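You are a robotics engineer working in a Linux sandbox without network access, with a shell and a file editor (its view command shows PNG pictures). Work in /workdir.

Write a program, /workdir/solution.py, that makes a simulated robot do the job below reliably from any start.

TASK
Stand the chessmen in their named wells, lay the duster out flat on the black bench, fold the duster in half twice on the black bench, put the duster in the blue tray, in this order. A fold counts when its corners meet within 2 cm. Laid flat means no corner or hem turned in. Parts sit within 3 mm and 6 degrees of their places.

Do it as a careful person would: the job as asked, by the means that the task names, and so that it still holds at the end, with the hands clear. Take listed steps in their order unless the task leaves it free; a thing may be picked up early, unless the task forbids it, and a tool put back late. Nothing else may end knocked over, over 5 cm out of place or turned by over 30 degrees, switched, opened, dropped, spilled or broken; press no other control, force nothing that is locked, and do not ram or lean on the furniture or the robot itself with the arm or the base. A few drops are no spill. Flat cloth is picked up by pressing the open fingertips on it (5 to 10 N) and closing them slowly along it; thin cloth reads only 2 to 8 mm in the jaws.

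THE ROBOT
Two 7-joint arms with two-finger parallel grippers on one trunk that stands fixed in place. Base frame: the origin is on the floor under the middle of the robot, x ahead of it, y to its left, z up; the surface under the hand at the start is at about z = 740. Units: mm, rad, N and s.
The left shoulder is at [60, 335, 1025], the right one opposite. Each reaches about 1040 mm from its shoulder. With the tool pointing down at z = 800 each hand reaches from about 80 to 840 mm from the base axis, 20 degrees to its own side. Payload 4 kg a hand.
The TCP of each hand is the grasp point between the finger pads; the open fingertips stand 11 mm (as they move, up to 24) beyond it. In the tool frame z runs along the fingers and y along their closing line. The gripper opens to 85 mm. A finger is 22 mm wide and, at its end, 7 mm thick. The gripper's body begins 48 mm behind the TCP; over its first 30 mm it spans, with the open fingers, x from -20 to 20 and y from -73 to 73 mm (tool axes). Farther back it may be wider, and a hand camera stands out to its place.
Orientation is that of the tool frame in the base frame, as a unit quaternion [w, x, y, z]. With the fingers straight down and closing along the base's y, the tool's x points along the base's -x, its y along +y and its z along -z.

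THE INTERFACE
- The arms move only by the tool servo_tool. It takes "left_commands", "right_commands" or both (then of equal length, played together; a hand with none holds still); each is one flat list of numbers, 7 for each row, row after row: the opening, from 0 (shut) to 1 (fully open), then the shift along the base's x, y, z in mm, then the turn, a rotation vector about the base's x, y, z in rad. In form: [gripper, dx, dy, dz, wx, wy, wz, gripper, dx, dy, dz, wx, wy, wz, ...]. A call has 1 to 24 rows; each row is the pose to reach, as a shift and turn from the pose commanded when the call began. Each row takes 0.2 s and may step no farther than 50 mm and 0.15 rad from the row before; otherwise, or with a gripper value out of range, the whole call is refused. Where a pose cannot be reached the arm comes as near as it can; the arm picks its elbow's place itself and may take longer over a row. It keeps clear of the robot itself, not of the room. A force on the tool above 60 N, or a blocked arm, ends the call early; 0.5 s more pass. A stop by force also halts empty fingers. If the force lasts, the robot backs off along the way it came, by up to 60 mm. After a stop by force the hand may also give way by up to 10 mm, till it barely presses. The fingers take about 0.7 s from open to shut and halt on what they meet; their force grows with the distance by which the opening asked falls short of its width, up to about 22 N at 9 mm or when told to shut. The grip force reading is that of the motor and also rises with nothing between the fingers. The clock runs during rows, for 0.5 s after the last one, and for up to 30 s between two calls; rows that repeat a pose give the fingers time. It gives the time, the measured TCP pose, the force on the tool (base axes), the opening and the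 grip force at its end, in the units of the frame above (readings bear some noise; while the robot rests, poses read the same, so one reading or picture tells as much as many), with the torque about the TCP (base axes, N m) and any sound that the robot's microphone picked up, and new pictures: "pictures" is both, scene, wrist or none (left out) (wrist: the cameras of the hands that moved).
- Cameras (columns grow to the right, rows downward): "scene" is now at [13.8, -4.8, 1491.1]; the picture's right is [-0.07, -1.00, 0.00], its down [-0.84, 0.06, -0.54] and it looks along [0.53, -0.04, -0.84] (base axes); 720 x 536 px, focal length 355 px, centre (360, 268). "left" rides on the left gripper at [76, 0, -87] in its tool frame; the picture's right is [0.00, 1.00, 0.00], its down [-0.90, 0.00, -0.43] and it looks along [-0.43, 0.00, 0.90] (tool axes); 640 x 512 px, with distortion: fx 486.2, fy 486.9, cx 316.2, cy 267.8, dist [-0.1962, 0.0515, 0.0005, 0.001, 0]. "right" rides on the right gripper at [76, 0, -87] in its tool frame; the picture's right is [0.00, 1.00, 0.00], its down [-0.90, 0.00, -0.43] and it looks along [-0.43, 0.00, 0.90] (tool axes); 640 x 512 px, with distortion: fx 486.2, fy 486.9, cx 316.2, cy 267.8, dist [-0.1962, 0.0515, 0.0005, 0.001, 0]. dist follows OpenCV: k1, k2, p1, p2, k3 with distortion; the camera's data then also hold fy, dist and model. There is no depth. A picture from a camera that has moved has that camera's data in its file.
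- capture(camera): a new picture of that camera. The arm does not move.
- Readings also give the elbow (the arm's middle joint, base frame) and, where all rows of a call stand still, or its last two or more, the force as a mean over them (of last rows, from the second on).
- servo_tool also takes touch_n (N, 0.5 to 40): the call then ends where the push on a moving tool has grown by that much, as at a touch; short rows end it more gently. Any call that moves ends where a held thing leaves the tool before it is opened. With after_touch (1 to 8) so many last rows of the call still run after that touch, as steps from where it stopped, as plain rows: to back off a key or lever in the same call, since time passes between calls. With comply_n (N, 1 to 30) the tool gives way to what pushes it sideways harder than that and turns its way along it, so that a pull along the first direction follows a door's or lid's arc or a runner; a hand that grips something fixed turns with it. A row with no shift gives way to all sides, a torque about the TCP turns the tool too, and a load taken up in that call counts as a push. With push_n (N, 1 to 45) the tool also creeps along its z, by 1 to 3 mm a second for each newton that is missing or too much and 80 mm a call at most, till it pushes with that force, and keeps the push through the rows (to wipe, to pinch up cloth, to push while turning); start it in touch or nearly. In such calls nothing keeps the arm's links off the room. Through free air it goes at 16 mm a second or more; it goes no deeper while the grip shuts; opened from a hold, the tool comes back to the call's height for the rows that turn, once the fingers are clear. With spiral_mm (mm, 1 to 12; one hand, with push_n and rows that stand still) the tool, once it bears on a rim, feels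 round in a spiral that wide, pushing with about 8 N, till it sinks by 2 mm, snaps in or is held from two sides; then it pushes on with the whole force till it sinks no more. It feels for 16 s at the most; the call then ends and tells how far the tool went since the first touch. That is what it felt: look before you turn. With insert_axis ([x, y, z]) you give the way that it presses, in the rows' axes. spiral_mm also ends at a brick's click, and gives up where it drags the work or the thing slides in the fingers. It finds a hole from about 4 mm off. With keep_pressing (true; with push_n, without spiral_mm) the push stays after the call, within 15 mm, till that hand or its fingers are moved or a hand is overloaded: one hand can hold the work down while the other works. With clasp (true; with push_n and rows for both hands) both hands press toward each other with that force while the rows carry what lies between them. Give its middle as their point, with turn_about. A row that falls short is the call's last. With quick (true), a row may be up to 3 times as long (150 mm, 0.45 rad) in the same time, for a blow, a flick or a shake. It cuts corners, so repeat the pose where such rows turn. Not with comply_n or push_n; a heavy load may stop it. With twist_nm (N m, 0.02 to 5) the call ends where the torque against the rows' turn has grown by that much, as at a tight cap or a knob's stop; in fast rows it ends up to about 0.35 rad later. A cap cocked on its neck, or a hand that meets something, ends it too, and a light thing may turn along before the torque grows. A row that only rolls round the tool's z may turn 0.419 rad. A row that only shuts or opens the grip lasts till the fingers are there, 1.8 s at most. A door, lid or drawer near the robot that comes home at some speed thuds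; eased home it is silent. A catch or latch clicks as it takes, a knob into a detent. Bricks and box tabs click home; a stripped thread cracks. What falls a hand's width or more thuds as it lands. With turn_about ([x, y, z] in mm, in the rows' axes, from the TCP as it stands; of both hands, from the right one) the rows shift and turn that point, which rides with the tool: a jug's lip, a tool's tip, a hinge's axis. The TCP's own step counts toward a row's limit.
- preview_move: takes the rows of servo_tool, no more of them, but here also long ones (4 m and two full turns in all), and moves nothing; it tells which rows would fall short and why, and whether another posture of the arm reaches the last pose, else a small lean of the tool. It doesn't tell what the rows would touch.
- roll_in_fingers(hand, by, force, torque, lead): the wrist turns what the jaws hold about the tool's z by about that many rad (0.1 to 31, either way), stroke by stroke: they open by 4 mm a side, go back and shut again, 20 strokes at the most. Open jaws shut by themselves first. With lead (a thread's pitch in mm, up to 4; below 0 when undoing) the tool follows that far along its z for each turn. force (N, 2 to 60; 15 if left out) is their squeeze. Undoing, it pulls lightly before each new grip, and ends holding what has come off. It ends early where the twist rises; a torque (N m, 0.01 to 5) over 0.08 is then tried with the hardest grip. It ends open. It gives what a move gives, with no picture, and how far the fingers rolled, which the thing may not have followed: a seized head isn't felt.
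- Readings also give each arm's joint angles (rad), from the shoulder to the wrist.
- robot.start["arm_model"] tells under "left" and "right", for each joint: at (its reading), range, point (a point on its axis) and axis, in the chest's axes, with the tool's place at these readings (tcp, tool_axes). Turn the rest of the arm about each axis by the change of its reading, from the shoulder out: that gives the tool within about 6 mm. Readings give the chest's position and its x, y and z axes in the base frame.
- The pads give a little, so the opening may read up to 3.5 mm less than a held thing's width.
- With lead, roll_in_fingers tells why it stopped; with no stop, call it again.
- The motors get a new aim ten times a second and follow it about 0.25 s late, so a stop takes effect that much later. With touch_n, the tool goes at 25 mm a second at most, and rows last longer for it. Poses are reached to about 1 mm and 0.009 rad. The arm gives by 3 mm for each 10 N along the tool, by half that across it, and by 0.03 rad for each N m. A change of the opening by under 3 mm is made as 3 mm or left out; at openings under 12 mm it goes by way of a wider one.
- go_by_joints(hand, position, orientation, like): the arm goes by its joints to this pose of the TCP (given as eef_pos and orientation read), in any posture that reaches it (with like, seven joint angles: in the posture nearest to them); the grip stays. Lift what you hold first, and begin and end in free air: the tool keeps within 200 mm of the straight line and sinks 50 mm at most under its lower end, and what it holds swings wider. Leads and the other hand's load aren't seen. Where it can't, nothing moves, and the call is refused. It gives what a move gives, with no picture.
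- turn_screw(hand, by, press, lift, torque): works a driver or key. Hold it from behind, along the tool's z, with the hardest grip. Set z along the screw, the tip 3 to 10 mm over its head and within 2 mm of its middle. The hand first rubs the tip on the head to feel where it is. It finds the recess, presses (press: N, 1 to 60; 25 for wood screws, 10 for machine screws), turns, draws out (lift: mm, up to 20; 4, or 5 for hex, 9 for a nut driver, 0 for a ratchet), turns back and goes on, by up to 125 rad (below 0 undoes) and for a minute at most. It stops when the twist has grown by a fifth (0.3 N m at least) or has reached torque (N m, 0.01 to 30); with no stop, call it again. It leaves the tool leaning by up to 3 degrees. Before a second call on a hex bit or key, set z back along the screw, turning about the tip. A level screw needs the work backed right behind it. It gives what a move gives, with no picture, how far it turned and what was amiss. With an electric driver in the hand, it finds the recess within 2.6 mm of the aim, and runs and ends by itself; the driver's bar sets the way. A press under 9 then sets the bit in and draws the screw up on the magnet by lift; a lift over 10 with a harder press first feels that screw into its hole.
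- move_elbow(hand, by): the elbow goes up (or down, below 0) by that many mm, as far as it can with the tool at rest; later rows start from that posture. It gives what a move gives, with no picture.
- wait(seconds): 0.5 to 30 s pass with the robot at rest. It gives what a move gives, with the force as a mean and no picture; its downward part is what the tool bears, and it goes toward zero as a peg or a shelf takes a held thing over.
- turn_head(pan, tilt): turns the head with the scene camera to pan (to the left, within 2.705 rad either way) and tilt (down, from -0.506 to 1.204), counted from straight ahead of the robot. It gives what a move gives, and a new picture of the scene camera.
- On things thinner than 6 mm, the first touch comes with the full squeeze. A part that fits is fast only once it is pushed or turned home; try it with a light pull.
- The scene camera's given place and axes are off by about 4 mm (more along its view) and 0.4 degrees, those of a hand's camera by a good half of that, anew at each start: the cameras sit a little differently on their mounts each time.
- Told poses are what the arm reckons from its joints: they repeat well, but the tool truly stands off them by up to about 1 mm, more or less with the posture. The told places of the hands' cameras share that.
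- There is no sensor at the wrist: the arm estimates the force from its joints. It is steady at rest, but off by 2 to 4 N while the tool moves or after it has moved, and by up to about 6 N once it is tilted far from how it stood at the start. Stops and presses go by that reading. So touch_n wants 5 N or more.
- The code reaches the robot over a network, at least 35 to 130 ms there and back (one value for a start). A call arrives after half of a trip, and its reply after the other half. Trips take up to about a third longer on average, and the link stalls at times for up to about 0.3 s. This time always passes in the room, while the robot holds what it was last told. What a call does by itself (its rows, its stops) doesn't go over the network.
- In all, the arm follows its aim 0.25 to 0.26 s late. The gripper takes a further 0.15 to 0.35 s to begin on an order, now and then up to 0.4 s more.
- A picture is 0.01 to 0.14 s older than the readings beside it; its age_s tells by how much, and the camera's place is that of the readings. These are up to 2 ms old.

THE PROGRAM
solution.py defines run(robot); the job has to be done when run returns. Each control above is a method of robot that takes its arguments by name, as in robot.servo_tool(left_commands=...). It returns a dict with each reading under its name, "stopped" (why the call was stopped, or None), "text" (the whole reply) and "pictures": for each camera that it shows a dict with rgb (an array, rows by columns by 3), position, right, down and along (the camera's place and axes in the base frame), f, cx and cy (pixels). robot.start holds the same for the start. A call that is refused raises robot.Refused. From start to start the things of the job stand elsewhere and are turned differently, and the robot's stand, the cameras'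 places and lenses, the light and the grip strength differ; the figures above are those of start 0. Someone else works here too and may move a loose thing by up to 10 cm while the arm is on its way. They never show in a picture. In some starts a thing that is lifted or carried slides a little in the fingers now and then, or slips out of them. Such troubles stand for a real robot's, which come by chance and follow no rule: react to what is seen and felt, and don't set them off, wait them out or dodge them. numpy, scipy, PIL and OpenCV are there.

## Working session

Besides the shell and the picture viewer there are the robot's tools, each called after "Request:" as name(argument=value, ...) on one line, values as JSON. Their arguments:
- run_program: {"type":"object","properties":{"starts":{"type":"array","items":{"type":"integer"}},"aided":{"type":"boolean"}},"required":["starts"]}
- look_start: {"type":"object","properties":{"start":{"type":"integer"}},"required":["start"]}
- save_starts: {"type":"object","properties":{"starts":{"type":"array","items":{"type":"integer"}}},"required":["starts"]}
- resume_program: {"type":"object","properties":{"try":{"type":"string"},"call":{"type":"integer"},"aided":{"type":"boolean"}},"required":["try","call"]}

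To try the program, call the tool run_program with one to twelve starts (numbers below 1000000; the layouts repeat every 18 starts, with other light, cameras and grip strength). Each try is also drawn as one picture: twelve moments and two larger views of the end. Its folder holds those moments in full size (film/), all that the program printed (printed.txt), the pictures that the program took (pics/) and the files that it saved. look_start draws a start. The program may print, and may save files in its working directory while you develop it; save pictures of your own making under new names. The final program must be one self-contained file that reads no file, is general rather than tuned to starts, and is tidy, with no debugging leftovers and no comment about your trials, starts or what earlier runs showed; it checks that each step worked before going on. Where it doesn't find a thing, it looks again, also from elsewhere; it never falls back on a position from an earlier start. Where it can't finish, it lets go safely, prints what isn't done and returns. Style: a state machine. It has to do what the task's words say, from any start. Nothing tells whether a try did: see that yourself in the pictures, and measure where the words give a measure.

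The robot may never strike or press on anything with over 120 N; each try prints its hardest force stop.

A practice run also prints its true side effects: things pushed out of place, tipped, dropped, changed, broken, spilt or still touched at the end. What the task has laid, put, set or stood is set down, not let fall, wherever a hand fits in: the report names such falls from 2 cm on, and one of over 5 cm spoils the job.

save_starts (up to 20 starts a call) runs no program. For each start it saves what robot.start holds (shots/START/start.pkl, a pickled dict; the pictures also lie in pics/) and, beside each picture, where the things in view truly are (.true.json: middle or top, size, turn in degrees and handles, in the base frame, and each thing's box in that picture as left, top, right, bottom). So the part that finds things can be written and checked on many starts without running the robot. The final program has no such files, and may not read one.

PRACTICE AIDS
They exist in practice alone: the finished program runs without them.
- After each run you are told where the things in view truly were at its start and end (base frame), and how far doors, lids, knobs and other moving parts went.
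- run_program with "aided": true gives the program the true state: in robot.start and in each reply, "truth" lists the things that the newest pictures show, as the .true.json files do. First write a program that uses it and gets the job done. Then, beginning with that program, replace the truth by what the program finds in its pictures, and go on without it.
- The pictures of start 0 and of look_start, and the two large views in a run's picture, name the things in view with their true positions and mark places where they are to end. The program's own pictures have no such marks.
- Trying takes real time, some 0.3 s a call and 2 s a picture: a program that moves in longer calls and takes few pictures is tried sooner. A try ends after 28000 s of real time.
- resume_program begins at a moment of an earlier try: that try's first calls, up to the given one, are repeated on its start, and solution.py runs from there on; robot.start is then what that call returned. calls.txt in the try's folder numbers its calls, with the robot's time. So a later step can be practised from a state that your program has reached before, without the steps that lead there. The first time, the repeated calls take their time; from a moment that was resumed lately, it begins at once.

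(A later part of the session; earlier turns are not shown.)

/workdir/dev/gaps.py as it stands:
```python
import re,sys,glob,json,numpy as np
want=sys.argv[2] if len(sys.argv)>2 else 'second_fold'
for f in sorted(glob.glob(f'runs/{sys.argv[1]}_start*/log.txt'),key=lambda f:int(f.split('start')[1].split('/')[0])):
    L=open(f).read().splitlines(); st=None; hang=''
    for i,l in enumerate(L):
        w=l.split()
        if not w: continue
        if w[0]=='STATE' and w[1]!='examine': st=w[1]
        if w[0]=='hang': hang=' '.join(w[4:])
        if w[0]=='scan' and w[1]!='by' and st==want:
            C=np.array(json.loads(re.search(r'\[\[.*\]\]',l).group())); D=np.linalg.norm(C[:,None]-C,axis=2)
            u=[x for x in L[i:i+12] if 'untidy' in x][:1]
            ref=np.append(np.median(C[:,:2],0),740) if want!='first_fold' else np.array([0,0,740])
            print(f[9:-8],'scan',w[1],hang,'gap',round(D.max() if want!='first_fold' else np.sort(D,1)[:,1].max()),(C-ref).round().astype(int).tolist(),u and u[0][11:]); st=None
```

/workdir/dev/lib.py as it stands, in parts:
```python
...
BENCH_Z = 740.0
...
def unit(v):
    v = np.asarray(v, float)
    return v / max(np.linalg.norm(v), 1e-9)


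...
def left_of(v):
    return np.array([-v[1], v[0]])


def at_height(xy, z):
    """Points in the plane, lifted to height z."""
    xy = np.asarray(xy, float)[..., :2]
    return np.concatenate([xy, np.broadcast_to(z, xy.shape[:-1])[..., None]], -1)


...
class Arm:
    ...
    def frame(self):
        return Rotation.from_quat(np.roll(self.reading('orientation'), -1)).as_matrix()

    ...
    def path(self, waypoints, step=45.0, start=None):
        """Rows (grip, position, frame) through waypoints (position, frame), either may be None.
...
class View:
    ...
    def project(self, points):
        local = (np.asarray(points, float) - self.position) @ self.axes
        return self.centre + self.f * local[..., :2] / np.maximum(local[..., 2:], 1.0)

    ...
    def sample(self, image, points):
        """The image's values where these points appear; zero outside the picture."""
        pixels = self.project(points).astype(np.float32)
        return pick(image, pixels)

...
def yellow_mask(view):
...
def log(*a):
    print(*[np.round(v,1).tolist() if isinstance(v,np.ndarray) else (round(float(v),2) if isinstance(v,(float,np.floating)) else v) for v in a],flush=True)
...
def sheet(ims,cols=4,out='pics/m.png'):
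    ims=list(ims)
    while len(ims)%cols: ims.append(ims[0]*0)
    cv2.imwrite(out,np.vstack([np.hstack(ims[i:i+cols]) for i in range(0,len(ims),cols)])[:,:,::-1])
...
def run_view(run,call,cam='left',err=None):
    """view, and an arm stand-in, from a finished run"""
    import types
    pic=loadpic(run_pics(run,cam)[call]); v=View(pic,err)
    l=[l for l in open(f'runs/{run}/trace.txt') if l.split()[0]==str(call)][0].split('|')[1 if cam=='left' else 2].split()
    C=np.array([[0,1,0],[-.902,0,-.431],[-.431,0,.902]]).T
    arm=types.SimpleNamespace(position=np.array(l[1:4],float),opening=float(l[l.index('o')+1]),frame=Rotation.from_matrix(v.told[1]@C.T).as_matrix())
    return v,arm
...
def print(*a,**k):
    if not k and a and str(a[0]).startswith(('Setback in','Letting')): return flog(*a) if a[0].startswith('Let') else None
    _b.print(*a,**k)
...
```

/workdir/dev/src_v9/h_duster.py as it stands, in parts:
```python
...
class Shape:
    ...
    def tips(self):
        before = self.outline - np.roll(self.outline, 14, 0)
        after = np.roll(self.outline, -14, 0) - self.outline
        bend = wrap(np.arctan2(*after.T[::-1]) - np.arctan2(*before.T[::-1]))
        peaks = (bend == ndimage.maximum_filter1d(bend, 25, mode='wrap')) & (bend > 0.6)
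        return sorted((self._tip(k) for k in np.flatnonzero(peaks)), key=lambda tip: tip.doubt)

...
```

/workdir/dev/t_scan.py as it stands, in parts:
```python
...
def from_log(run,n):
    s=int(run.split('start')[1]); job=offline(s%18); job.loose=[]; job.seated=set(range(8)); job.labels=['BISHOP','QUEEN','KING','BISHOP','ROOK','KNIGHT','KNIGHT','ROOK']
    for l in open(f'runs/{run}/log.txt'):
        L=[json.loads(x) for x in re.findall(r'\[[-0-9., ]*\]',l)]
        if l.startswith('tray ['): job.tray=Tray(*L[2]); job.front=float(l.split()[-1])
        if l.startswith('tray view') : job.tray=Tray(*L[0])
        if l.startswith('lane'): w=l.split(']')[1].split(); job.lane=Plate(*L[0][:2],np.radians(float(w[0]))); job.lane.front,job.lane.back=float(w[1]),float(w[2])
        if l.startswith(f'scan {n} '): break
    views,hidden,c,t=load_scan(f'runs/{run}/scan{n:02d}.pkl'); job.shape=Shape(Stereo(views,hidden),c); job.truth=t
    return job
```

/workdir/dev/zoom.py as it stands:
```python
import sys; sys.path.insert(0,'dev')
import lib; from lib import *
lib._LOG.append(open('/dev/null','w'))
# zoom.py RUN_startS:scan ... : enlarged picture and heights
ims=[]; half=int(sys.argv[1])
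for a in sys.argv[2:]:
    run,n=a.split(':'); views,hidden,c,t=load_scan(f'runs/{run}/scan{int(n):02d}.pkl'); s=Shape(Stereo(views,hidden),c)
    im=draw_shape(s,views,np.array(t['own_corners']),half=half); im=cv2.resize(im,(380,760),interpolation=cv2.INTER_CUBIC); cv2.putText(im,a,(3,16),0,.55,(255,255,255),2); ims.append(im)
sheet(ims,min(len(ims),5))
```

View /workdir/pics/m.png

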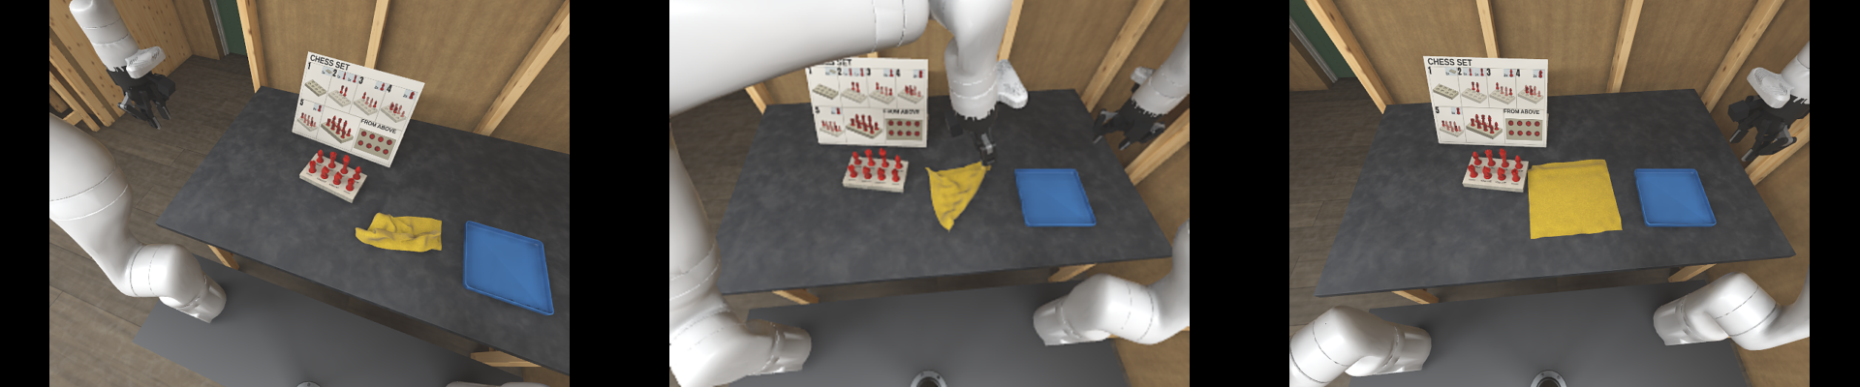

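```bash
cd /workdir; cat > dev/moves.py <<'EOF'
import re,sys,glob,json,numpy as np,collections
R=[]
for f in sorted(sum((glob.glob(f'runs/{r}_start*/log.txt') for r in sys.argv[1].split(',')),[])):
    ev=[]; area=None; tips=[]; cur=None
    for l in open(f):
        w=l.split()
        if not w: continue
        if w[0]=='scan' and w[1]!='by':
            area=float(w[3]); tips=[]; n=int(w[1])
            if cur: cur['after']=area; ev.append(cur); cur=None
        elif w[0]=='tip': tips.append((float(w[3]),w[-1]=='true',json.loads(w[1]+w[2])))
        elif w[0]=='spread':
            P=[(json.loads(a),float(b)) for a,b in re.findall(r'\((\[.*?\]), ([0-9.]+)\)',l)]
            cur=dict(run=f[5:-8],n=n,kind=w[3],before=area,doubts=sorted(p[1] for p in P),true=sum(any(t[1] and np.linalg.norm(np.subtract(t[2],p[0]))<2 for t in tips) for p in P),best=[t[0] for t in tips[:3]],o=[],w=0)
        elif w[0]=='pinched' and cur: cur['o'].append(float(w[-1]))
        elif w[0]=='stretched' and cur: cur['w']=float(w[1])
        elif w[0]=='STATE' and w[1]=='first_fold' and ev: ev[-1]['flat']=True
    for i,e in enumerate(ev):
        k=[j for j in range(i,len(ev)) if ev[j]['after']>=.93]; e['togo']=k[0]-i+1 if k else np.nan
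        k=[j for j in range(i,len(ev)) if ev[j].get('flat')]; e['toflat']=k[0]-i+1 if k else np.nan
    R+=ev
if __name__=='__main__':
    G=collections.defaultdict(list)
    for e in R:
        if e['before']<.7:
            k=e['kind'][:-1]; k='CH' if k=='HC' else k
            G[(k,'d0<3' if e['doubts'][0]<3 else 'd0>3','' if len(e['doubts'])<2 else 'd1<4' if e['doubts'][1]<4 else 'd1<8' if e['doubts'][1]<8 else 'd1>8')].append(e)
    for k,v in sorted(G.items()): print(k,len(v),'before',round(np.mean([e['before'] for e in v]),2),'after',sorted(round(100*e['after']) for e in v),'togo',round(np.nanmean([e['togo'] for e in v]),1))
    G=collections.defaultdict(list)
    for e in R:
        if e['before']>=.7: G[(e['kind'].replace('HC','CH'),e['before']>.95)].append(e)
    for k,v in sorted(G.items()): print(k,len(v),'after',sorted(round(100*e['after']) for e in v),'flat',sum(bool(e.get('flat')) for e in v),'toflat',round(np.nanmean([e['toflat'] for e in v]),1))
EOF
python3 dev/moves.py 050,054,060 2>/dev/null; cat src/j_workplace.py | sed -n 60,172p
```

```text
('CC', 'd0<3', 'd1<4') 13 before 0.55 after [41, 51, 61, 65, 66, 82, 88, 92, 100, 100, 101, 103, 103] togo 1.9
('CC', 'd0<3', 'd1<8') 4 before 0.55 after [90, 94, 97, 98] togo 1.2
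('CC', 'd0<3', 'd1>8') 1 before 0.51 after [84] togo 2.0
('CC', 'd0>3', 'd1<8') 1 before 0.41 after [81] togo 2.0
('CC', 'd0>3', 'd1>8') 1 before 0.44 after [86] togo 2.0
('CH', 'd0<3', 'd1<4') 27 before 0.51 after [21, 30, 32, 37, 43, 44, 45, 48, 50, 52, 60, 64, 72, 78, 78, 82, 82, 84, 84, 85, 92, 96, 96, 98, 98, 100, 101] togo 2.6
('CH', 'd0<3', 'd1<8') 6 before 0.46 after [34, 40, 59, 64, 76, 83] togo 3.5
('CH', 'd0<3', 'd1>8') 1 before 0.35 after [79] togo 2.0
('CH', 'd0>3', 'd1<8') 1 before 0.4 after [48] togo 3.0
('CH', 'd0>3', 'd1>8') 2 before 0.34 after [40, 56] togo 6.5
('HH', 'd0<3', 'd1<4') 3 before 0.53 after [94, 96, 96] togo 1.0
('HH', 'd0>3', 'd1<8') 1 before 0.29 after [35] togo 3.0
('c', 'd0<3', '') 18 before 0.31 after [21, 23, 26, 26, 31, 31, 31, 33, 33, 35, 35, 36, 37, 38, 42, 43, 51, 55] togo 4.4
('c', 'd0>3', '') 20 before 0.23 after [20, 24, 24, 26, 26, 27, 28, 30, 31, 31, 32, 34, 35, 37, 38, 42, 43, 51, 53, 60] togo 5.2
('cc', 'd0<3', 'd1<4') 1 before 0.31 after [49] togo 3.0
('cc', 'd0<3', 'd1<8') 11 before 0.38 after [37, 41, 41, 55, 57, 61, 69, 76, 77, 81, 87] togo 3.2
('cc', 'd0<3', 'd1>8') 14 before 0.37 after [35, 39, 40, 42, 44, 47, 47, 52, 54, 58, 68, 79, 81, 95] togo 4.0
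('cc', 'd0>3', 'd1<4') 1 before 0.51 after [95] togo 1.0
('cc', 'd0>3', 'd1<8') 8 before 0.34 after [27, 29, 32, 32, 45, 47, 90, 97] togo 4.0
('cc', 'd0>3', 'd1>8') 62 before 0.3 after [21, 21, 21, 22, 22, 24, 26, 28, 28, 30, 30, 30, 30, 31, 31, 32, 32, 32, 35, 35, 35, 36, 36, 36, 36, 36, 36, 37, 37, 38, 39, 41, 41, 42, 42, 42, 44, 46, 46, 47, 48, 50, 50, 52, 52, 53, 54, 54, 57, 57, 58, 59, 61, 61, 64, 65, 75, 79, 82, 83, 91, 92] togo 4.0
('hh', 'd0<3', 'd1<4') 2 before 0.52 after [48, 62] togo 3.0
('CC+', False) 23 after [79, 81, 84, 86, 86, 87, 88, 90, 94, 94, 94, 95, 97, 98, 99, 99, 100, 100, 100, 100, 101, 102, 103] flat 4 toflat 2.9
('CC+', True) 11 after [18, 90, 96, 96, 97, 98, 99, 101, 102, 102, 102] flat 2 toflat 3.0
('CC-', False) 21 after [84, 85, 88, 90, 91, 92, 92, 92, 92, 93, 98, 100, 100, 100, 101, 102, 102, 102, 102, 103, 104] flat 8 toflat 1.5
('CC-', True) 51 after [49, 73, 87, 90, 97, 98, 98, 99, 100, 100, 100, 100, 101, 101, 101, 101, 102, 102, 102, 102, 102, 102, 102, 102, 102, 102, 102, 102, 102, 102, 102, 102, 102, 102, 102, 103, 103, 103, 103, 103, 103, 103, 103, 103, 103, 103, 103, 103, 103, 103, 104] flat 14 toflat 2.2
('CH+', False) 8 after [83, 84, 95, 96, 98, 99, 101, 102] flat 1 toflat 2.4
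('CH+', True) 3 after [90, 99, 100] flat 0 toflat 2.0
('CH-', False) 13 after [71, 88, 89, 96, 98, 100, 101, 101, 101, 101, 101, 103, 104] flat 4 toflat 3.2
('CH-', True) 8 after [94, 96, 99, 100, 102, 102, 102, 102] flat 4 toflat 1.5
('HH-', False) 2 after [100, 101] flat 0 toflat 3.0
('HH-', True) 1 after [88] flat 0 toflat 6.0
('WAIT', True) 8 after [99, 99, 102, 102, 102, 103, 103, 103] flat 8 toflat 1.0
('cc-', False) 2 after [82, 93] flat 0 toflat 5.0
('hh+', False) 1 after [80] flat 0 toflat 6.0

        def safe(position, row_frame):
            if (not 250 < arm.posture(position, row_frame)[0] < 728
                    or lowest_point(position, row_frame, arm.grip) < BENCH_Z + 14
                    or hand_clearance(position, row_frame, arm.grip, points) < 14):
                return False
            if load is None:
                return True
            carried = position + load @ row_frame.T
            near = points[np.linalg.norm(points - carried.mean(0), axis=1) < 80]
            return (carried[:, 2].min() > BENCH_Z + 14
                    and np.linalg.norm(near[:, None] - carried, axis=2).min(initial=np.inf) > 14)

        lowest = min(start[2], goal[2])
        for rise, bow in itertools.product(np.arange(0, 330, 20), (0, 70)):
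            height = lowest + rise
            first, last = at_height(start, max(height, start[2])), at_height(goal, max(height, goal[2]))
            across = [(last, frame)]
            if bow:
                across.insert(0, ((first + last) / 2 + at_height(bow * outward, 0), None))
            if all(safe(*row[1:]) for row in arm.path(across, 25.0, start=first)):
                ends = [(first, None)] if first[2] > start[2] + 1 else []
                return arm.move(*ends, *across, *([(goal, frame)] if last[2] > goal[2] + 1 else []), step=step)
        raise Setback(f'there is no clear way for the {arm.name} hand')

    def park(self, *arms):
        """Takes the hands out of the head camera's view of the bench."""
        for arm in arms or self.body.arms:
            place = np.array([380.0, 560.0 if arm is self.left else -480.0, 1060.0])
            if np.linalg.norm(arm.position - place) > 20:
                self.travel(arm, place, tool_frame(arm.side * np.pi / 2))
                arm.straighten()

    def look_poses(self, arm, target, distance, slant, yaws, lean=0.0):
        """Hand poses (yaw, position, frame) from which its camera sees the target `slant` off the vertical."""
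        points, poses = self.obstacles(), []
        for yaw in yaws:
            frame = tool_frame(yaw, max(slant - 0.42, lean))
            eye = target + distance * at_height(-np.sin(slant) * heading(yaw), np.cos(slant))
            position = eye - frame @ CAMERA_IN_TOOL
            if arm.can_reach(position, frame) and hand_clearance(position, frame, arm.grip, points) > 18:
                poses.append((yaw, position, frame))
        return poses

    def effort(self, arm, position, frame):
        """A measure of how far the wrist must turn for a pose, and of how near its limit it gets."""
        roll = arm.posture(position, frame)[2]
        return abs(roll - arm.roll) + 4 * max(abs(roll - np.pi) - 2.3, 0)

    def look_down(self, arm, target, distance):
        """A view of a place from above, and what the fingers hide in it; None if it is out of reach."""
        arm.grip = FULL_OPENING
        poses = self.look_poses(arm, target, distance, 0.1, np.arange(12) * np.pi / 6, lean=-0.3)
        if not poses:
            return None
        self.travel(arm, *min(poses, key=lambda pose: self.effort(arm, *pose[1:]) + 2 * self.whim())[1:])
        view = self.body.look(arm.name)
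        return view, fingers_in(view, arm)

    def overviews(self, point):
        """Views of the bench, each with what the robot hides in it: first the head's, then the hands'."""
        self.park()
        for aside in (0, 0.4, -0.4):
            view = self.body.aim_head(turn_z(aside) @ at_height(point, BENCH_Z))
            yield view, arms_in(view, self.body.arms)
        for arm in self.body.arms[::1 if point[1] > 0 else -1]:
            for x, y in ((400, 480), (620, 480), (620, 110), (400, 110)):
                sight = self.look_down(arm, np.array([x, arm.side * y, BENCH_Z]), 470)
                if sight:
                    yield sight
            self.park(arm)

    def known_red(self, view, margin, but=None):
        return grow(silhouette(view, [part for man in self.others(but) for part in man.parts]), margin)

    def note_stand(self, view, hidden):
        """Looks for the stand in an overview, and notes it if it is new or has moved."""
        if self.leaflet:
            hidden = hidden | silhouette(view, [self.leaflet.solid]) & ~silhouette(view, [self.stand.solid] if self.stand else [])
        stand, strength = search_stand(view, hidden, (250, -350), (850, 700))
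        flog('stand seen',stand.pose,strength) #DBG
        if strength > 0.3 and not self.stand:
            self.stand = stand
        elif strength > 0.3 and np.linalg.norm(stand.centre - self.stand.centre) > 20:
            self.stand = Stand(*stand.centre, self.stand.yaw + wrap(stand.yaw - self.stand.yaw, np.pi))
        return strength > 0.3

    def note_red(self, view, hidden):
        """Forgets the loose chessmen that an overview shows to be gone, and notes new red things."""
        red, shown = red_mask(view) & ~hidden, view.valid & ~hidden
        if self.leaflet:
            printed = silhouette(view, [self.leaflet.solid])
            red &= ~(printed & grow(white_mask(view, hidden), 3)) & ~ndimage.binary_erosion(printed, iterations=8)
        slack = 0.012 * view.f
        missing = shown & ~grow(red | yellow_mask(view), slack)
        self.loose = [man for man in self.loose
                      if np.sum(missing[outline := silhouette(view, man.parts)]) <= 0.3 * outline.sum()]
        for spot in red_spots(view, red & ~self.known_red(view, slack)):
            if all(np.linalg.norm(spot - other) > 30 for other in self.spots):
                self.spots.append(spot)
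        flog('red',len(self.loose),len(self.seated),'spots',np.array(self.spots)) #DBG

    def survey_bench(self):
        """Looks for the leaflet, the stand and the chessmen; the more has failed, the farther it looks."""
        self.spots, found = [], False
        for count, (view, hidden) in enumerate(self.overviews((480, 170))):
            found = found or self.note_stand(view, hidden)
            if count < 3 and not self.leaflet:
                self.leaflet = find_leaflet(view, hidden | grow(silhouette(view, [self.stand.solid] if found else []), 3))
            self.note_red(view, hidden)
            if found and (len(self.men) + len(self.spots) >= len(WELLS) or count >= 4 * (self.failures - 1)):
                break
        return found
```

```bash
cd /workdir; cat > dev/f1shift.py <<'EOF'
import re,sys,glob,json,numpy as np
J=lambda l:np.array(json.loads(re.findall(r'\[\[.*\]\]',l)[-1]),float)
for f in sorted(sum((glob.glob(f'runs/{r}_start*/log.txt') for r in sys.argv[1].split(',')),[])):
    L=open(f).read().splitlines(); st=None; flat=None; row=None
    for i,l in enumerate(L):
        w=l.split()
        if not w: continue
        if w[0]=='STATE' and w[1]!='examine': st=w[1]; P=[]
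        if w[0]=='pinched': P.append(np.array(json.loads(w[2]+w[3])))
        if st=='first_fold':
            if w[0]=='hang': ang=float(w[6]); lean=w[7]; sw=w[8]; t=np.array([np.cos(np.radians(ang)),np.sin(np.radians(ang))]); u=np.array([t[1],-t[0]]); u*=np.sign(u[0])
            if w[:2]==['snap','hang']: H=J(l)
            if w[:2]==['snap','laid']: A=J(l)
            if w[0]=='scan' and w[1]!='by' and 'None' not in l and len(P)==2:
                C=J(l); D=np.linalg.norm(C[:,None]-C,axis=2); pairs=[(0,1),(3,2)] if D[0,1]<D[0,3] else [(0,3),(1,2)]
                if sum((H[a,:2]-H[b,:2])@t for a,b in pairs)>0: pairs=[p[::-1] for p in pairs]   # (upper, lower)
                pairs.sort(key=lambda p:C[p[0],0])
                n=np.array([(P[0]-P[1])[1],-(P[0]-P[1])[0]]); n/=np.linalg.norm(n); v=(P[0]-P[1])/np.linalg.norm(P[0]-P[1])
                s=np.sign((flat[pairs[1][0],:2]-flat[pairs[0][0],:2])@v)
                g=lambda X:[int(round((X[a,:2]-X[b,:2])@u)) for a,b in pairs]
                print(f[5:-8],ang,lean,sw,'along: flat',[int(round(s*(flat[a,:2]-flat[b,:2])@v)) for a,b in pairs],'hang',g(H),'laid',g(A),'end',g(C),'across',[int(round((C[a,:2]-C[b,:2])@t)) for a,b in pairs]); st=None
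        if w[0]=='scan' and w[1]!='by' and '[[' in l: flat=J(l)
EOF
python3 dev/f1shift.py 054,060; python3 dev/gaps.py 054 | cut -c1-130
```

```text
054_start0 75.0 0.5 -7 along: flat [2, 0] hang [-2, -3] laid [-1, -1] end [-1, -1] across [-3, 1]
054_start10 -105.0 0.5 75 along: flat [-8, 7] hang [-13, -1] laid [-9, 1] end [-9, 1] across [-5, -7]
054_start15 -90.0 0.3 6 along: flat [-1, 5] hang [7, 8] laid [2, 5] end [2, 5] across [3, 1]
054_start16 75.0 0.5 -11 along: flat [-7, 3] hang [-9, 4] laid [-2, 1] end [-3, 1] across [-10, -2]
054_start4 -90.0 0.1 1 along: flat [-10, -2] hang [-15, -4] laid [-7, -3] end [-6, -4] across [1, -3]
054_start4 -90.0 0.3 -1 along: flat [3, 7] hang [8, 6] laid [6, 5] end [6, 3] across [-1, -1]
054_start5 90.0 0.5 -4 along: flat [4, -3] hang [3, 8] laid [5, -1] end [5, -1] across [5, 1]
054_start7 90.0 0.5 0 along: flat [-2, -14] hang [-7, -13] laid [-3, -11] end [-1, -9] across [4, 3]
054_start7 90.0 0.5 0 along: flat [8, -3] hang [6, 3] laid [3, -3] end [4, -3] across [1, -2]
054_start8 75.0 0.3 75 along: flat [8, 7] hang [10, 10] laid [9, 9] end [9, 9] across [-7, -2]
060_start0 -105.0 0.1 -16 along: flat [-4, -6] hang [-5, -13] laid [-4, -7] end [-3, -7] across [-5, -1]
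060_start1 -90.0 0.5 2 along: flat [5, 7] hang [7, 6] laid [5, 4] end [5, 3] across [0, -3]
060_start11 -105.0 0.3 83 along: flat [-13, -3] hang [-8, -3] laid [-5, -3] end [-4, -3] across [-1, -3]
060_start12 -90.0 0.1 -88 along: flat [-7, -6] hang [-2, -4] laid [-4, -5] end [-1, -4] across [-3, -5]
060_start13 90.0 0.5 2 along: flat [0, -2] hang [-4, -4] laid [-1, -5] end [-1, -5] across [-1, 4]
060_start14 -90.0 0.3 1 along: flat [-5, -2] hang [-10, -3] laid [-2, -4] end [-2, -4] across [-2, -2]
060_start16 105.0 0.5 -76 along: flat [-14, -6] hang [-13, -9] laid [-7, -6] end [-7, -6] across [-3, -4]
060_start17 90.0 0.5 -2 along: flat [-6, -16] hang [-4, -6] laid [-7, -9] end [-6, -9] across [-1, -4]
060_start2 -90.0 0.5 2 along: flat [9, 1] hang [2, -2] laid [3, -2] end [3, -2] across [-1, -2]
060_start3 -90.0 0.1 2 along: flat [-10, -4] hang [-12, -9] laid [-9, -6] end [-8, -6] across [-10, -7]
060_start6 75.0 0.5 74 along: flat [-1, 2] hang [2, 7] laid [3, 19] end [3, 19] across [-6, -19]
060_start8 -105.0 0.3 74 along: flat [-3, 10] hang [-6, -1] laid [-6, 1] end [-5, 1] across [0, -3]
060_start8 -105.0 0.3 74 along: flat [3, 13] hang [3, 13] laid [3, 4] end [2, 5] across [-3, -1]
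start4 scan 18 [518.5, -47.0] 0 0.5 1 gap 9 [[2, 2, 1], [-2, -2, 6], [-5, 0, 7], [2, 0, 7]] [0.35, 0.21, 0.24, 0.26, 0.22] [148.4,
start7 scan 14 [526.5, 10.0] 0 0.3 1 gap 19 [[-7, 2, 1], [0, 2, 3], [12, -2, 1], [0, -2, 1]] [0.29, 0.37, 0.43, 0.34, 0.38] [150.0
start8 scan 14 [596.5, -96.0] 0 0.5 16 gap 19 [[-6, 4, 4], [-4, 3, 1], [4, -3, 1], [10, -3, 13]] [0.59, 0.52, 0.53, 0.35, 0.2] [14
start10 scan 12 [572.5, -5.0] 0 0.5 15 gap 11 [[0, -2, 2], [-2, -2, 5], [0, 2, 6], [8, 2, 1]] [0.32, 0.3, 0.26, 0.28, 0.33] [146.0
start15 scan 19 [524.5, 10.0] 0 0.3 0 gap 11 [[0, 4, 5], [6, -2, 1], [0, -2, 1], [-4, 2, 2]] [0.26, 0.25, 0.34, 0.3, 0.32] [147.3,
start16 scan 10 [522.5, -31.0] 0 0.3 17 gap 6 [[0, -2, 6], [0, 2, 5], [0, 0, 1], [4, 0, 1]] [0.24, 0.15, 0.16, 0.26, 0.3] [145.8, 
```

```bash
cd /workdir; for f in runs/054_start*/log.txt runs/060_start*/log.txt; do awk -v n=${f:5:11} '/STATE/{st=$2} st=="first_fold"&&/pinched/{f1=f1" "$NF} st=="second_fold"&&/pinched/{p=p" "$2":"$NF} st=="second_fold"&&/snap arch/{a=$0; sub(/.*\[\[/,"[[",a)} st=="second_fold"&&/snap caught/{print n,"F1",f1,"lift",p,"catch",$10,$15,a; f1="";p=""}' $f; done; sed -n 538,551p runs/060_start8/trace.txt | cut -c1-250; echo; sed -n 349,360p runs/060_start11/trace.txt | cut -c1-250; python3 dev/zoom.py 165 060_start8:15 060_start8:26 060_start11:6 060_start6:10 060_start1:17
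```

```text
054_start0/ F1  2.0 2.0 lift  left:5.2 catch r [[-122, [[-129, 46, -22], [-127, 48, -22], [134, -22, -22], [133, -20, -21]]
054_start10 F1  2.1 2.1 lift  right:4.0 catch r [[106, [[124, -51, -24], [-121, 22, -23], [-129, 26, -21], [127, -47, -21]]
054_start15 F1  2.0 2.0 lift  right:2.4 catch r [[-124, [[-131, -9, -22], [124, -13, -21], [130, -14, -22], [-130, -11, -23]]
054_start16 F1  2.0 2.0 lift  left:2.0 catch r [[-106, [[-120, 39, -21], [-117, 44, -22], [130, -25, -19], [131, -26, -18]]
054_start4/ F1  2.0 2.0 2.0 2.0 lift  right:4.1 catch r [[123, [[130, -14, -17], [127, -13, -22], [-133, -9, -22], [-127, -8, -20]]
054_start7/ F1  2.0 2.0 2.0 2.0 lift  left:3.7 catch r [[-110, [[-129, 10, -23], [-125, 11, -22], [123, 6, -23], [127, 7, -23]]
054_start8/ F1  1.9 1.9 lift  left:1.9 catch r [[-107, [[-124, 51, -21], [127, -24, -22], [134, -24, -21], [-117, 42, -12]]
060_start0/ F1  2.0 2.4 lift  right:3.2 catch r [[-102, [[-121, 20, -23], [112, -37, -22], [119, -39, -23], [-119, 17, -23]]
060_start1/ F1  2.3 2.3 lift  right:2.3 catch r [[109, [[126, -5, -22], [123, -6, -23], [-130, -8, -23], [-125, -6, -23]]
060_start11 F1  2.0 2.0 lift  right:2.4 catch r [[107, [[118, -44, -22], [-122, 22, -22], [-126, 22, -18], [116, -39, -22]]
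060_start12 F1  2.0 2.0 lift  right:2.8 catch r [[-108, [[-123, -7, -18], [124, -19, -15], [129, -23, -22], [-123, -7, -22]]
060_start13 F1  2.3 2.0 lift  left:2.3 catch r [[110, [[124, 6, -21], [118, 10, -10], [-120, 6, -16], [-119, 6, -17]]
060_start14 F1  2.1 2.1 lift  right:2.3 catch r [[-109, [[-134, -13, -21], [130, -11, -21], [134, -13, -22], [-132, -15, -22]]
060_start16 F1  2.0 2.0 lift  left:2.4 catch r [[-105, [[-128, -22, -22], [-123, -20, -22], [123, 42, -22], [118, 38, -22]]
060_start17 F1  2.0 2.0 lift  left:2.4 catch r [[110, [[126, 12, -23], [-119, 8, -23], [-124, 9, -20], [117, 9, -17]]
060_start2/ F1  1.9 1.9 lift  right:2.4 catch r [[-107, [[-119, -9, -22], [124, -7, -21], [126, -9, -23], [-122, -9, -23]]
060_start3/ F1  2.2 2.2 lift  right:2.5 catch r [[107, [[127, -14, -22], [-119, -16, -21], [-127, -10, -21], [121, -8, -17]]
060_start6/ F1  2.0 2.0 lift  left:2.3 catch r [[106, [[122, -23, -22], [-122, 42, -22], [-123, 48, -22], [107, -3, -22]]
060_start8/ F1  1.9 1.9 lift  right:1.9 catch r [[-110, [[-137, 15, -21], [128, -52, -17], [126, -55, -18], [-134, 17, -21]]
060_start8/ F1  1.9 1.9 lift  right:1.9 catch r [[104, [[125, -48, -19], [124, -44, -22], [-139, 22, -18], [-137, 23, -17]]
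538 953.1 capture camera=right |l 574.0 -43.7 872.7 F -0.6 -1.6 -1.0 o 60.3 q 0.6 0.9 0.3 1.1 -0.6 1.2 -1.5 |r 538.3 -163.2 868.7 F 0.5 0.0 -1.5 o 54.0 q 0.5 0.6 0.3 1.6 -0.2 1.0 -2.0 
539 954.6 servo_t |l 574.0 -43.7 872.9 F -0.5 -1.6 -0.6 o 60.3 q 0.6 0.9 0.3 1.1 -0.6 1.2 -1.5 |r 539.1 -164.2 795.1 F -1.2 0.4 -0.2 o 54.0 q 0.5 0.8 0.3 1.6 -0.2 0.8 -2.0 
540 955.8 servo_t |l 574.0 -43.7 872.8 F -0.5 -1.6 -0.7 o 60.3 q 0.6 0.9 0.3 1.1 -0.6 1.2 -1.5 |r 537.8 -164.1 765.0 F -2.3 -0.8 -0.9 o 54.0 q 0.5 0.8 0.2 1.6 -0.3 0.7 -2.0 
541 958.0 servo_t push_n=7.0 |l 573.9 -43.7 872.9 F -0.5 -1.7 -0.6 o 60.3 q 0.6 0.9 0.3 1.1 -0.6 1.2 -1.5 |r 538.6 -163.9 762.1 F -1.8 -1.7 8.1 o 54.8 q 0.5 0.8 0.2 1.6 -0.3 0.7 -2.0 
542 961.4 servo_t push_n=7.0 |l 573.9 -43.7 872.9 F -0.5 -1.5 -0.4 o 60.3 q 0.6 0.9 0.3 1.1 -0.6 1.2 -1.5 |r 539.7 -162.9 766.1 F -0.6 -0.5 6.5 o 1.9 q 0.5 0.8 0.2 1.6 -0.3 0.7 -2.0 
543 962.4 servo_t |l 574.0 -43.7 872.8 F -0.4 -1.5 -0.5 o 60.3 q 0.6 0.9 0.3 1.1 -0.6 1.2 -1.5 |r 538.0 -164.2 766.9 F -1.4 0.1 -1.1 o 1.9 q 0.5 0.8 0.2 1.6 -0.3 0.7 -2.0 
544 964.2 servo_t |l 574.2 -44.6 772.4 F -0.8 -0.7 -0.3 o 60.3 q 0.6 1.0 0.3 1.2 -0.6 1.0 -1.4 |r 538.2 -164.0 767.2 F -1.4 0.0 -1.0 o 1.9 q 0.5 0.8 0.2 1.6 -0.3 0.7 -2.0 
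545 966.6 servo_t |l 573.9 -44.4 772.2 F -0.6 -1.0 -0.9 o 60.3 q 0.6 1.0 0.3 1.2 -0.6 1.0 -1.4 |r 538.6 -164.0 819.1 F -2.0 -0.4 -0.7 o 1.9 q 0.2 0.7 -0.0 1.8 -0.5 0.6 -1.6 
546 967.6 servo_t |l 573.5 -45.5 780.7 F -0.7 -0.7 -1.3 o 60.3 q 0.6 1.0 0.3 1.2 -0.6 1.0 -1.4 |r 538.8 -163.8 819.5 F -2.2 -0.5 -1.2 o 1.9 q 0.2 0.7 -0.0 1.8 -0.5 0.6 -1.6 
547 967.6 capture camera=left |l 573.5 -45.5 780.7 F -0.7 -0.7 -1.3 o 60.3 q 0.6 1.0 0.3 1.2 -0.6 1.0 -1.4 |r 538.8 -163.8 819.5 F -2.2 -0.5 -1.2 o 1.9 q 0.2 0.7 -0.0 1.8 -0.5 0.6 -1.6 
548 970.5 servo_t |l 573.6 -45.3 780.6 F -0.8 -0.7 -1.2 o 13.7 q 0.6 1.0 0.3 1.2 -0.6 1.0 -1.4 |r 538.8 -163.8 819.5 F -2.1 -0.4 -1.2 o 1.9 q 0.2 0.7 -0.0 1.8 -0.5 0.6 -1.6 
549 971.9 servo_t |l 573.6 -45.3 780.6 F -0.7 -0.7 -1.2 o 3.0 q 0.6 1.0 0.3 1.2 -0.6 1.0 -1.4 |r 538.8 -163.8 819.4 F -2.1 -0.4 -1.2 o 1.9 q 0.2 0.7 -0.0 1.8 -0.5 0.6 -1.6 
550 971.9 capture camera=left |l 573.6 -45.3 780.6 F -0.7 -0.7 -1.2 o 3.0 q 0.6 1.0 0.3 1.2 -0.6 1.0 -1.4 |r 538.8 -163.8 819.4 F -2.1 -0.4 -1.2 o 1.9 q 0.2 0.7 -0.0 1.8 -0.5 0.6 -1.6 
551 976.9 servo_t |l 569.9 -57.4 853.8 F -0.9 0.0 -0.9 o 3.0 q 0.4 1.1 -0.8 0.9 0.7 1.4 -2.3 |r 540.1 -158.3 853.5 F -0.6 -0.8 -0.4 o 1.9 q 0.5 0.7 0.3 1.6 -0.2 0.9 -2.0 

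349 579.8 servo_t |l 545.7 9.3 873.3 F -0.3 -0.2 -1.6 o 60.8 q 0.7 0.8 0.4 1.4 -0.7 1.1 -1.3 |r 514.6 -112.6 794.4 F 1.5 0.2 -0.9 o 54.5 q 0.4 0.8 -0.1 1.6 0.1 0.8 -2.4 
350 581.0 servo_t |l 545.7 9.3 873.4 F -0.3 -0.3 -1.5 o 60.8 q 0.7 0.8 0.4 1.4 -0.7 1.1 -1.3 |r 513.8 -113.0 765.1 F 0.8 -1.5 -1.1 o 54.5 q 0.4 0.8 -0.1 1.6 0.1 0.7 -2.4 
351 583.2 servo_t push_n=7.0 |l 545.6 9.3 873.4 F -0.3 -0.2 -1.5 o 60.8 q 0.7 0.8 0.4 1.4 -0.7 1.1 -1.3 |r 514.3 -112.6 762.1 F -0.3 -2.8 6.6 o 54.8 q 0.4 0.8 -0.1 1.6 0.1 0.7 -2.4 
352 586.9 servo_t push_n=7.0 |l 545.6 9.4 873.5 F -0.3 -0.2 -1.5 o 60.8 q 0.7 0.8 0.4 1.4 -0.7 1.1 -1.3 |r 515.8 -111.5 766.0 F 0.0 -0.6 6.4 o 2.4 q 0.4 0.8 -0.1 1.6 0.1 0.7 -2.4 
353 587.9 servo_t |l 545.7 9.3 873.4 F -0.2 -0.1 -1.4 o 60.8 q 0.7 0.8 0.4 1.4 -0.7 1.1 -1.3 |r 513.3 -113.0 766.3 F 0.3 -0.6 -1.1 o 2.4 q 0.4 0.8 -0.1 1.6 0.1 0.7 -2.4 
354 590.4 servo_t |l 545.8 7.0 771.9 F -0.8 3.1 0.0 o 60.8 q 0.6 0.9 0.3 1.4 -0.7 0.9 -1.2 |r 513.7 -112.9 767.1 F 0.3 -0.9 -1.5 o 2.4 q 0.4 0.8 -0.1 1.6 0.1 0.7 -2.4 
355 592.8 servo_t |l 545.8 7.1 771.9 F -1.1 2.8 -0.3 o 60.8 q 0.6 0.9 0.3 1.4 -0.7 0.9 -1.2 |r 514.4 -113.4 818.8 F 1.2 -0.9 -1.1 o 2.4 q 0.0 0.7 -0.4 1.8 -0.0 0.5 -2.1 
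356 593.8 servo_t |l 546.2 7.2 780.5 F 0.1 1.4 -0.6 o 60.8 q 0.6 0.9 0.4 1.4 -0.7 0.9 -1.2 |r 514.4 -113.4 818.5 F 1.8 -1.2 -0.7 o 2.4 q 0.0 0.7 -0.4 1.8 -0.0 0.5 -2.1 
357 593.8 capture camera=left |l 546.2 7.2 780.5 F 0.1 1.4 -0.6 o 60.8 q 0.6 0.9 0.4 1.4 -0.7 0.9 -1.2 |r 514.4 -113.4 818.5 F 1.8 -1.2 -0.7 o 2.4 q 0.0 0.7 -0.4 1.8 -0.0 0.5 -2.1 
358 610.2 servo_t |l 546.2 7.3 780.2 F -0.5 2.3 -0.4 o 13.6 q 0.6 0.9 0.3 1.4 -0.7 0.9 -1.2 |r 514.6 -113.3 818.6 F 1.5 -0.5 -0.4 o 2.4 q 0.0 0.7 -0.4 1.8 -0.0 0.5 -2.1 
359 611.6 servo_t |l 546.2 7.4 780.2 F -0.4 2.2 -0.3 o 3.2 q 0.6 0.9 0.3 1.4 -0.7 0.9 -1.2 |r 514.5 -113.4 818.6 F 1.3 -0.5 -0.4 o 2.4 q 0.0 0.7 -0.4 1.8 -0.0 0.5 -2.1 
360 611.6 capture camera=left |l 546.2 7.4 780.2 F -0.4 2.2 -0.3 o 3.2 q 0.6 0.9 0.3 1.4 -0.7 0.9 -1.2 |r 514.5 -113.4 818.6 F 1.3 -0.5 -0.4 o 2.4 q 0.0 0.7 -0.4 1.8 -0.0 0.5 -2.1 
```

View /workdir/pics/m.png

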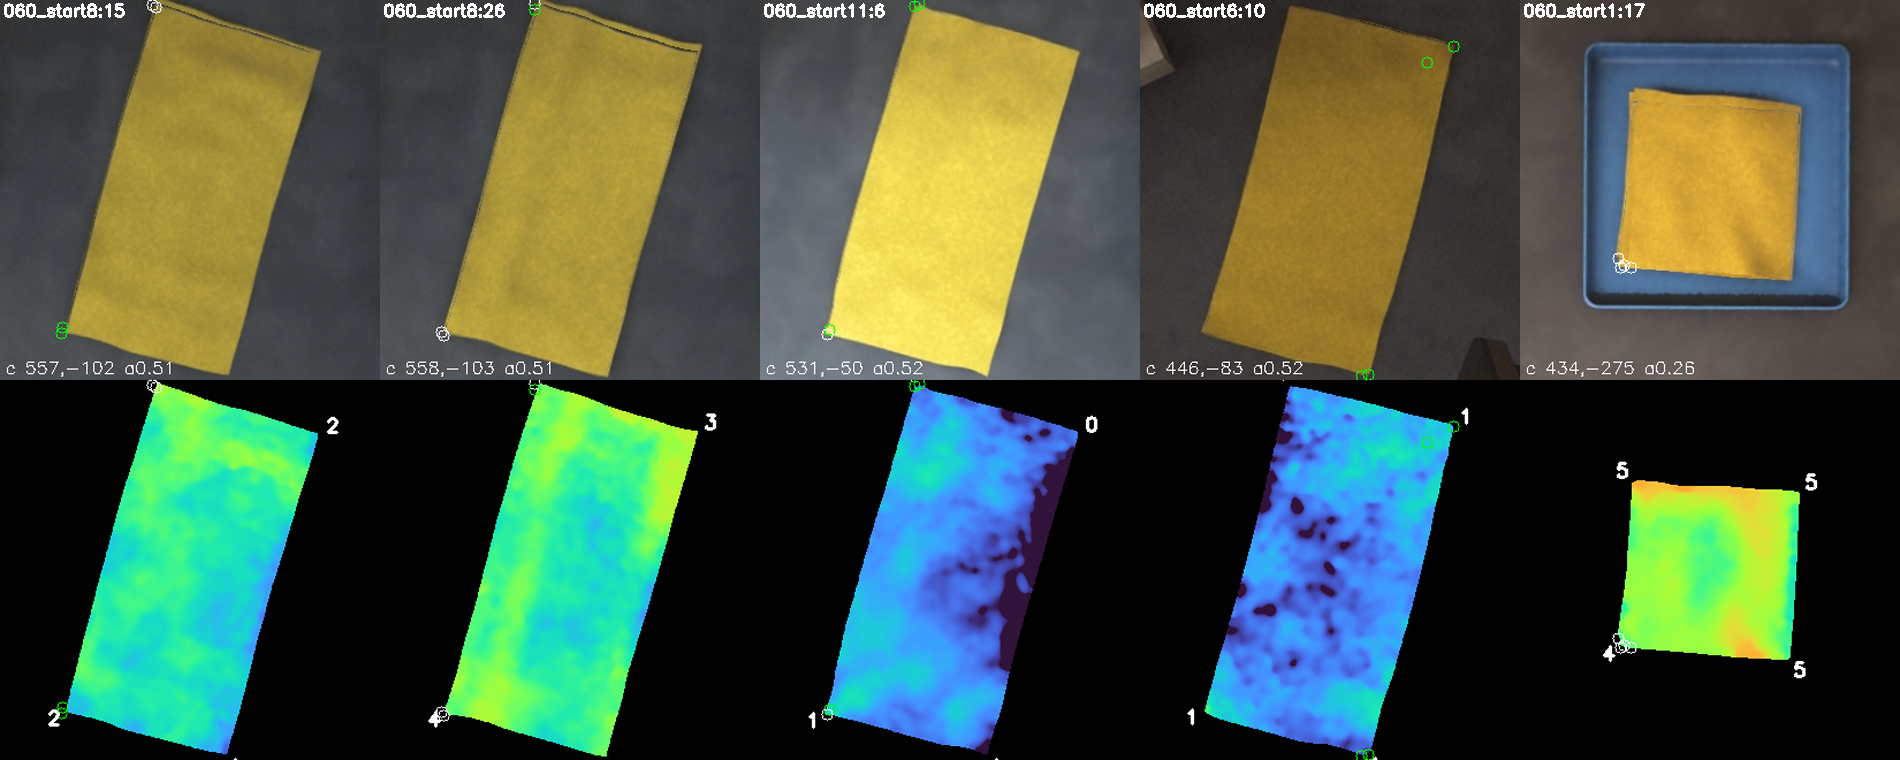

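```bash
cd /workdir; cat > dev/t_arch.py <<'EOF'
import sys,re,glob; sys.path.insert(0,'dev')
import lib; from lib import *
for f in sorted(sum((glob.glob(f'runs/{r}_start*/log.txt') for r in sys.argv[1].split(',')),[])):
    run=f[5:-8]; L=open(f).read().splitlines()
    for i,l in enumerate(L):
        if 'snap arch' in l:
            call=int(l.split()[3]); m=re.search(r'l (\[.*?\]) ([0-9.]+) r (\[.*?\]) ([0-9.]+)',l); P={'left':np.array(eval(m[1])),'right':np.array(eval(m[3]))}
            cam='left' if float(m[2])>30 else 'right'; other='right' if cam=='left' else 'left'
            v,arm=run_view(run,call,cam); body=unit((P[other]-P[cam])[:2]); ks=np.arange(-50,60)
            y=yellow_mask(v).astype(np.float32); out=[]
            for aside in (-15,-8,0,8,15):
                pts=at_height(P[cam][:2]+ks[:,None]*body+aside*left_of(body),BENCH_Z); s=v.sample(y,pts)>.5; out.append(int(ks[s.argmax()]) if s.any() else 99)
            nxt=[x for x in L[i:] if x.startswith('scan ') and x.split()[1]!='by'][:1]; C=np.array(eval(re.search(r'\[\[.*\]\]',nxt[0]).group())) if nxt else np.zeros((4,3))
            print(run,cam,'x_tool.body',round(float(arm.frame[:2,0]@body),2),out,'gap',round(np.linalg.norm(C[:,None]-C,axis=2).max()))
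EOF
python3 dev/t_arch.py 054,060
```

```text
054_start0 right x_tool.body -0.96 [-2, 6, 7, 4, -1] gap 92
054_start10 left x_tool.body -0.96 [-4, -1, 4, 8, 10] gap 11
054_start15 left x_tool.body -0.96 [-5, 1, 6, 7, 7] gap 11
054_start16 right x_tool.body -0.96 [9, 16, 15, 0, -5] gap 6
054_start4 left x_tool.body -0.96 [-6, -4, 6, 1, -3] gap 9
054_start7 right x_tool.body -0.96 [-5, -2, 3, 11, -9] gap 19
054_start8 right x_tool.body -0.96 [19, 11, 13, 13, 10] gap 19
060_start0 left x_tool.body -0.96 [51, 52, 51, 41, 22] gap 21
060_start1 left x_tool.body -0.95 [21, 22, 12, 3, -2] gap 11
060_start11 left x_tool.body -0.96 [37, 37, 35, 33, 29] gap 19
060_start12 left x_tool.body -0.96 [-2, 33, 21, 25, 20] gap 14
060_start13 right x_tool.body -0.96 [42, 47, 38, 25, 9] gap 13
060_start14 left x_tool.body -0.95 [26, 26, 22, 14, 10] gap 10
060_start16 right x_tool.body -0.96 [11, 14, 18, -2, -7] gap 21
060_start17 right x_tool.body -0.96 [42, 41, 20, 8, 3] gap 17
060_start2 left x_tool.body -0.96 [6, 10, 16, 28, 38] gap 9
060_start3 left x_tool.body -0.96 [30, 38, 43, 45, 44] gap 16
060_start6 right x_tool.body -0.96 [99, 99, 31, 33, 21] gap 15
060_start8 left x_tool.body -0.95 [13, 13, 13, 12, 12] gap 122
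060_start8 left x_tool.body -0.96 [16, 17, 15, 9, 7] gap 26
```

```bash
cd /workdir; diff <(sed -n '/def arch_holds/,/def put_in_tray/p' dev/src_v8/m_clothjob.py) <(sed -n '/def arch_holds/,/def put_in_tray/p' src/m_clothjob.py) | cut -c1-200; python3 - <<'EOF'
import sys,re; sys.path.insert(0,'dev')
import lib; from lib import *
ims=[]
for run,k in (('060_start8',0),('060_start8',1),('060_start11',0),('060_start1',0),('054_start15',0),('054_start8',0)):
    l=[l for l in open(f'runs/{run}/log.txt') if 'snap arch' in l][k]; call=int(l.split()[3]); m=re.search(r'l (\[.*?\]) ([0-9.]+) r (\[.*?\]) ([0-9.]+)',l); P={'left':np.array(eval(m[1])),'right':np.array(eval(m[3]))}
    cam='left' if float(m[2])>30 else 'right'; other='right' if cam=='left' else 'left'; print(run,P)
    v,arm=run_view(run,call,cam); body=unit((P[other]-P[cam])[:2]); im=v.rgb.copy()
    for d in (-21,0,20,40):
        cv2.circle(im,tuple(int(x) for x in v.project(at_height(P[cam][:2]+d*body,BENCH_Z))),4,(255,0,0),-1)
    cv2.putText(im,run,(40,60),0,.8,(0,255,0),2); ims.append(cv2.resize(im,(620,500)))
sheet(ims,3)
EOF
```

```text
11c11,12
<         over the bench's front edge, which strokes the hanging corners back."""
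---
>         over the bench's front edge, which strokes the hanging corners back. The new crease is left
>         standing up a little, for the fingers to scoop it up later."""
18,19c19,20
<         shifts = list(itertools.product((0, -50), (0, 50, 100)))
<         for extra, end, travel, lean in self.fold_places([(0, 0), (0.7, -12), (0.7, 12)], shifts, (SIDE / 4, SIDE / 4)):
---
>         ways, shifts = [(0, 0), (0.7, -12), (0.7, 12)], list(itertools.product((0, -50), (0, 50, 100)))
>         for extra, end, travel, lean in self.fold_places(ways, shifts, (0.2, 0), (SIDE / 4, SIDE / 4)):
22c23
<                        (-32, 15, 1), (-46, 50, 1)]
---
>                        (-20, 22, 1), (-36, 55, 1)]
060_start8 {'left': array([571.9, -50.8, 763.2]), 'right': array([ 540.9, -157.1,  796.6])}
060_start8 {'left': array([573.7, -52.4, 763.1]), 'right': array([ 540.8, -158.6,  797.3])}
060_start11 {'left': array([544.9,   2. , 763. ]), 'right': array([ 516.2, -106.6,  795.6])}
060_start1 {'left': array([477.2,  76.1, 763.5]), 'right': array([474.1, -35.4, 795.7])}
054_start15 {'left': array([473. ,  21. , 763.9]), 'right': array([474.2, -91.7, 796.2])}
054_start8 {'left': array([577. ,   8.1, 796.4]), 'right': array([546.4, -99.4, 763.5])}
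```

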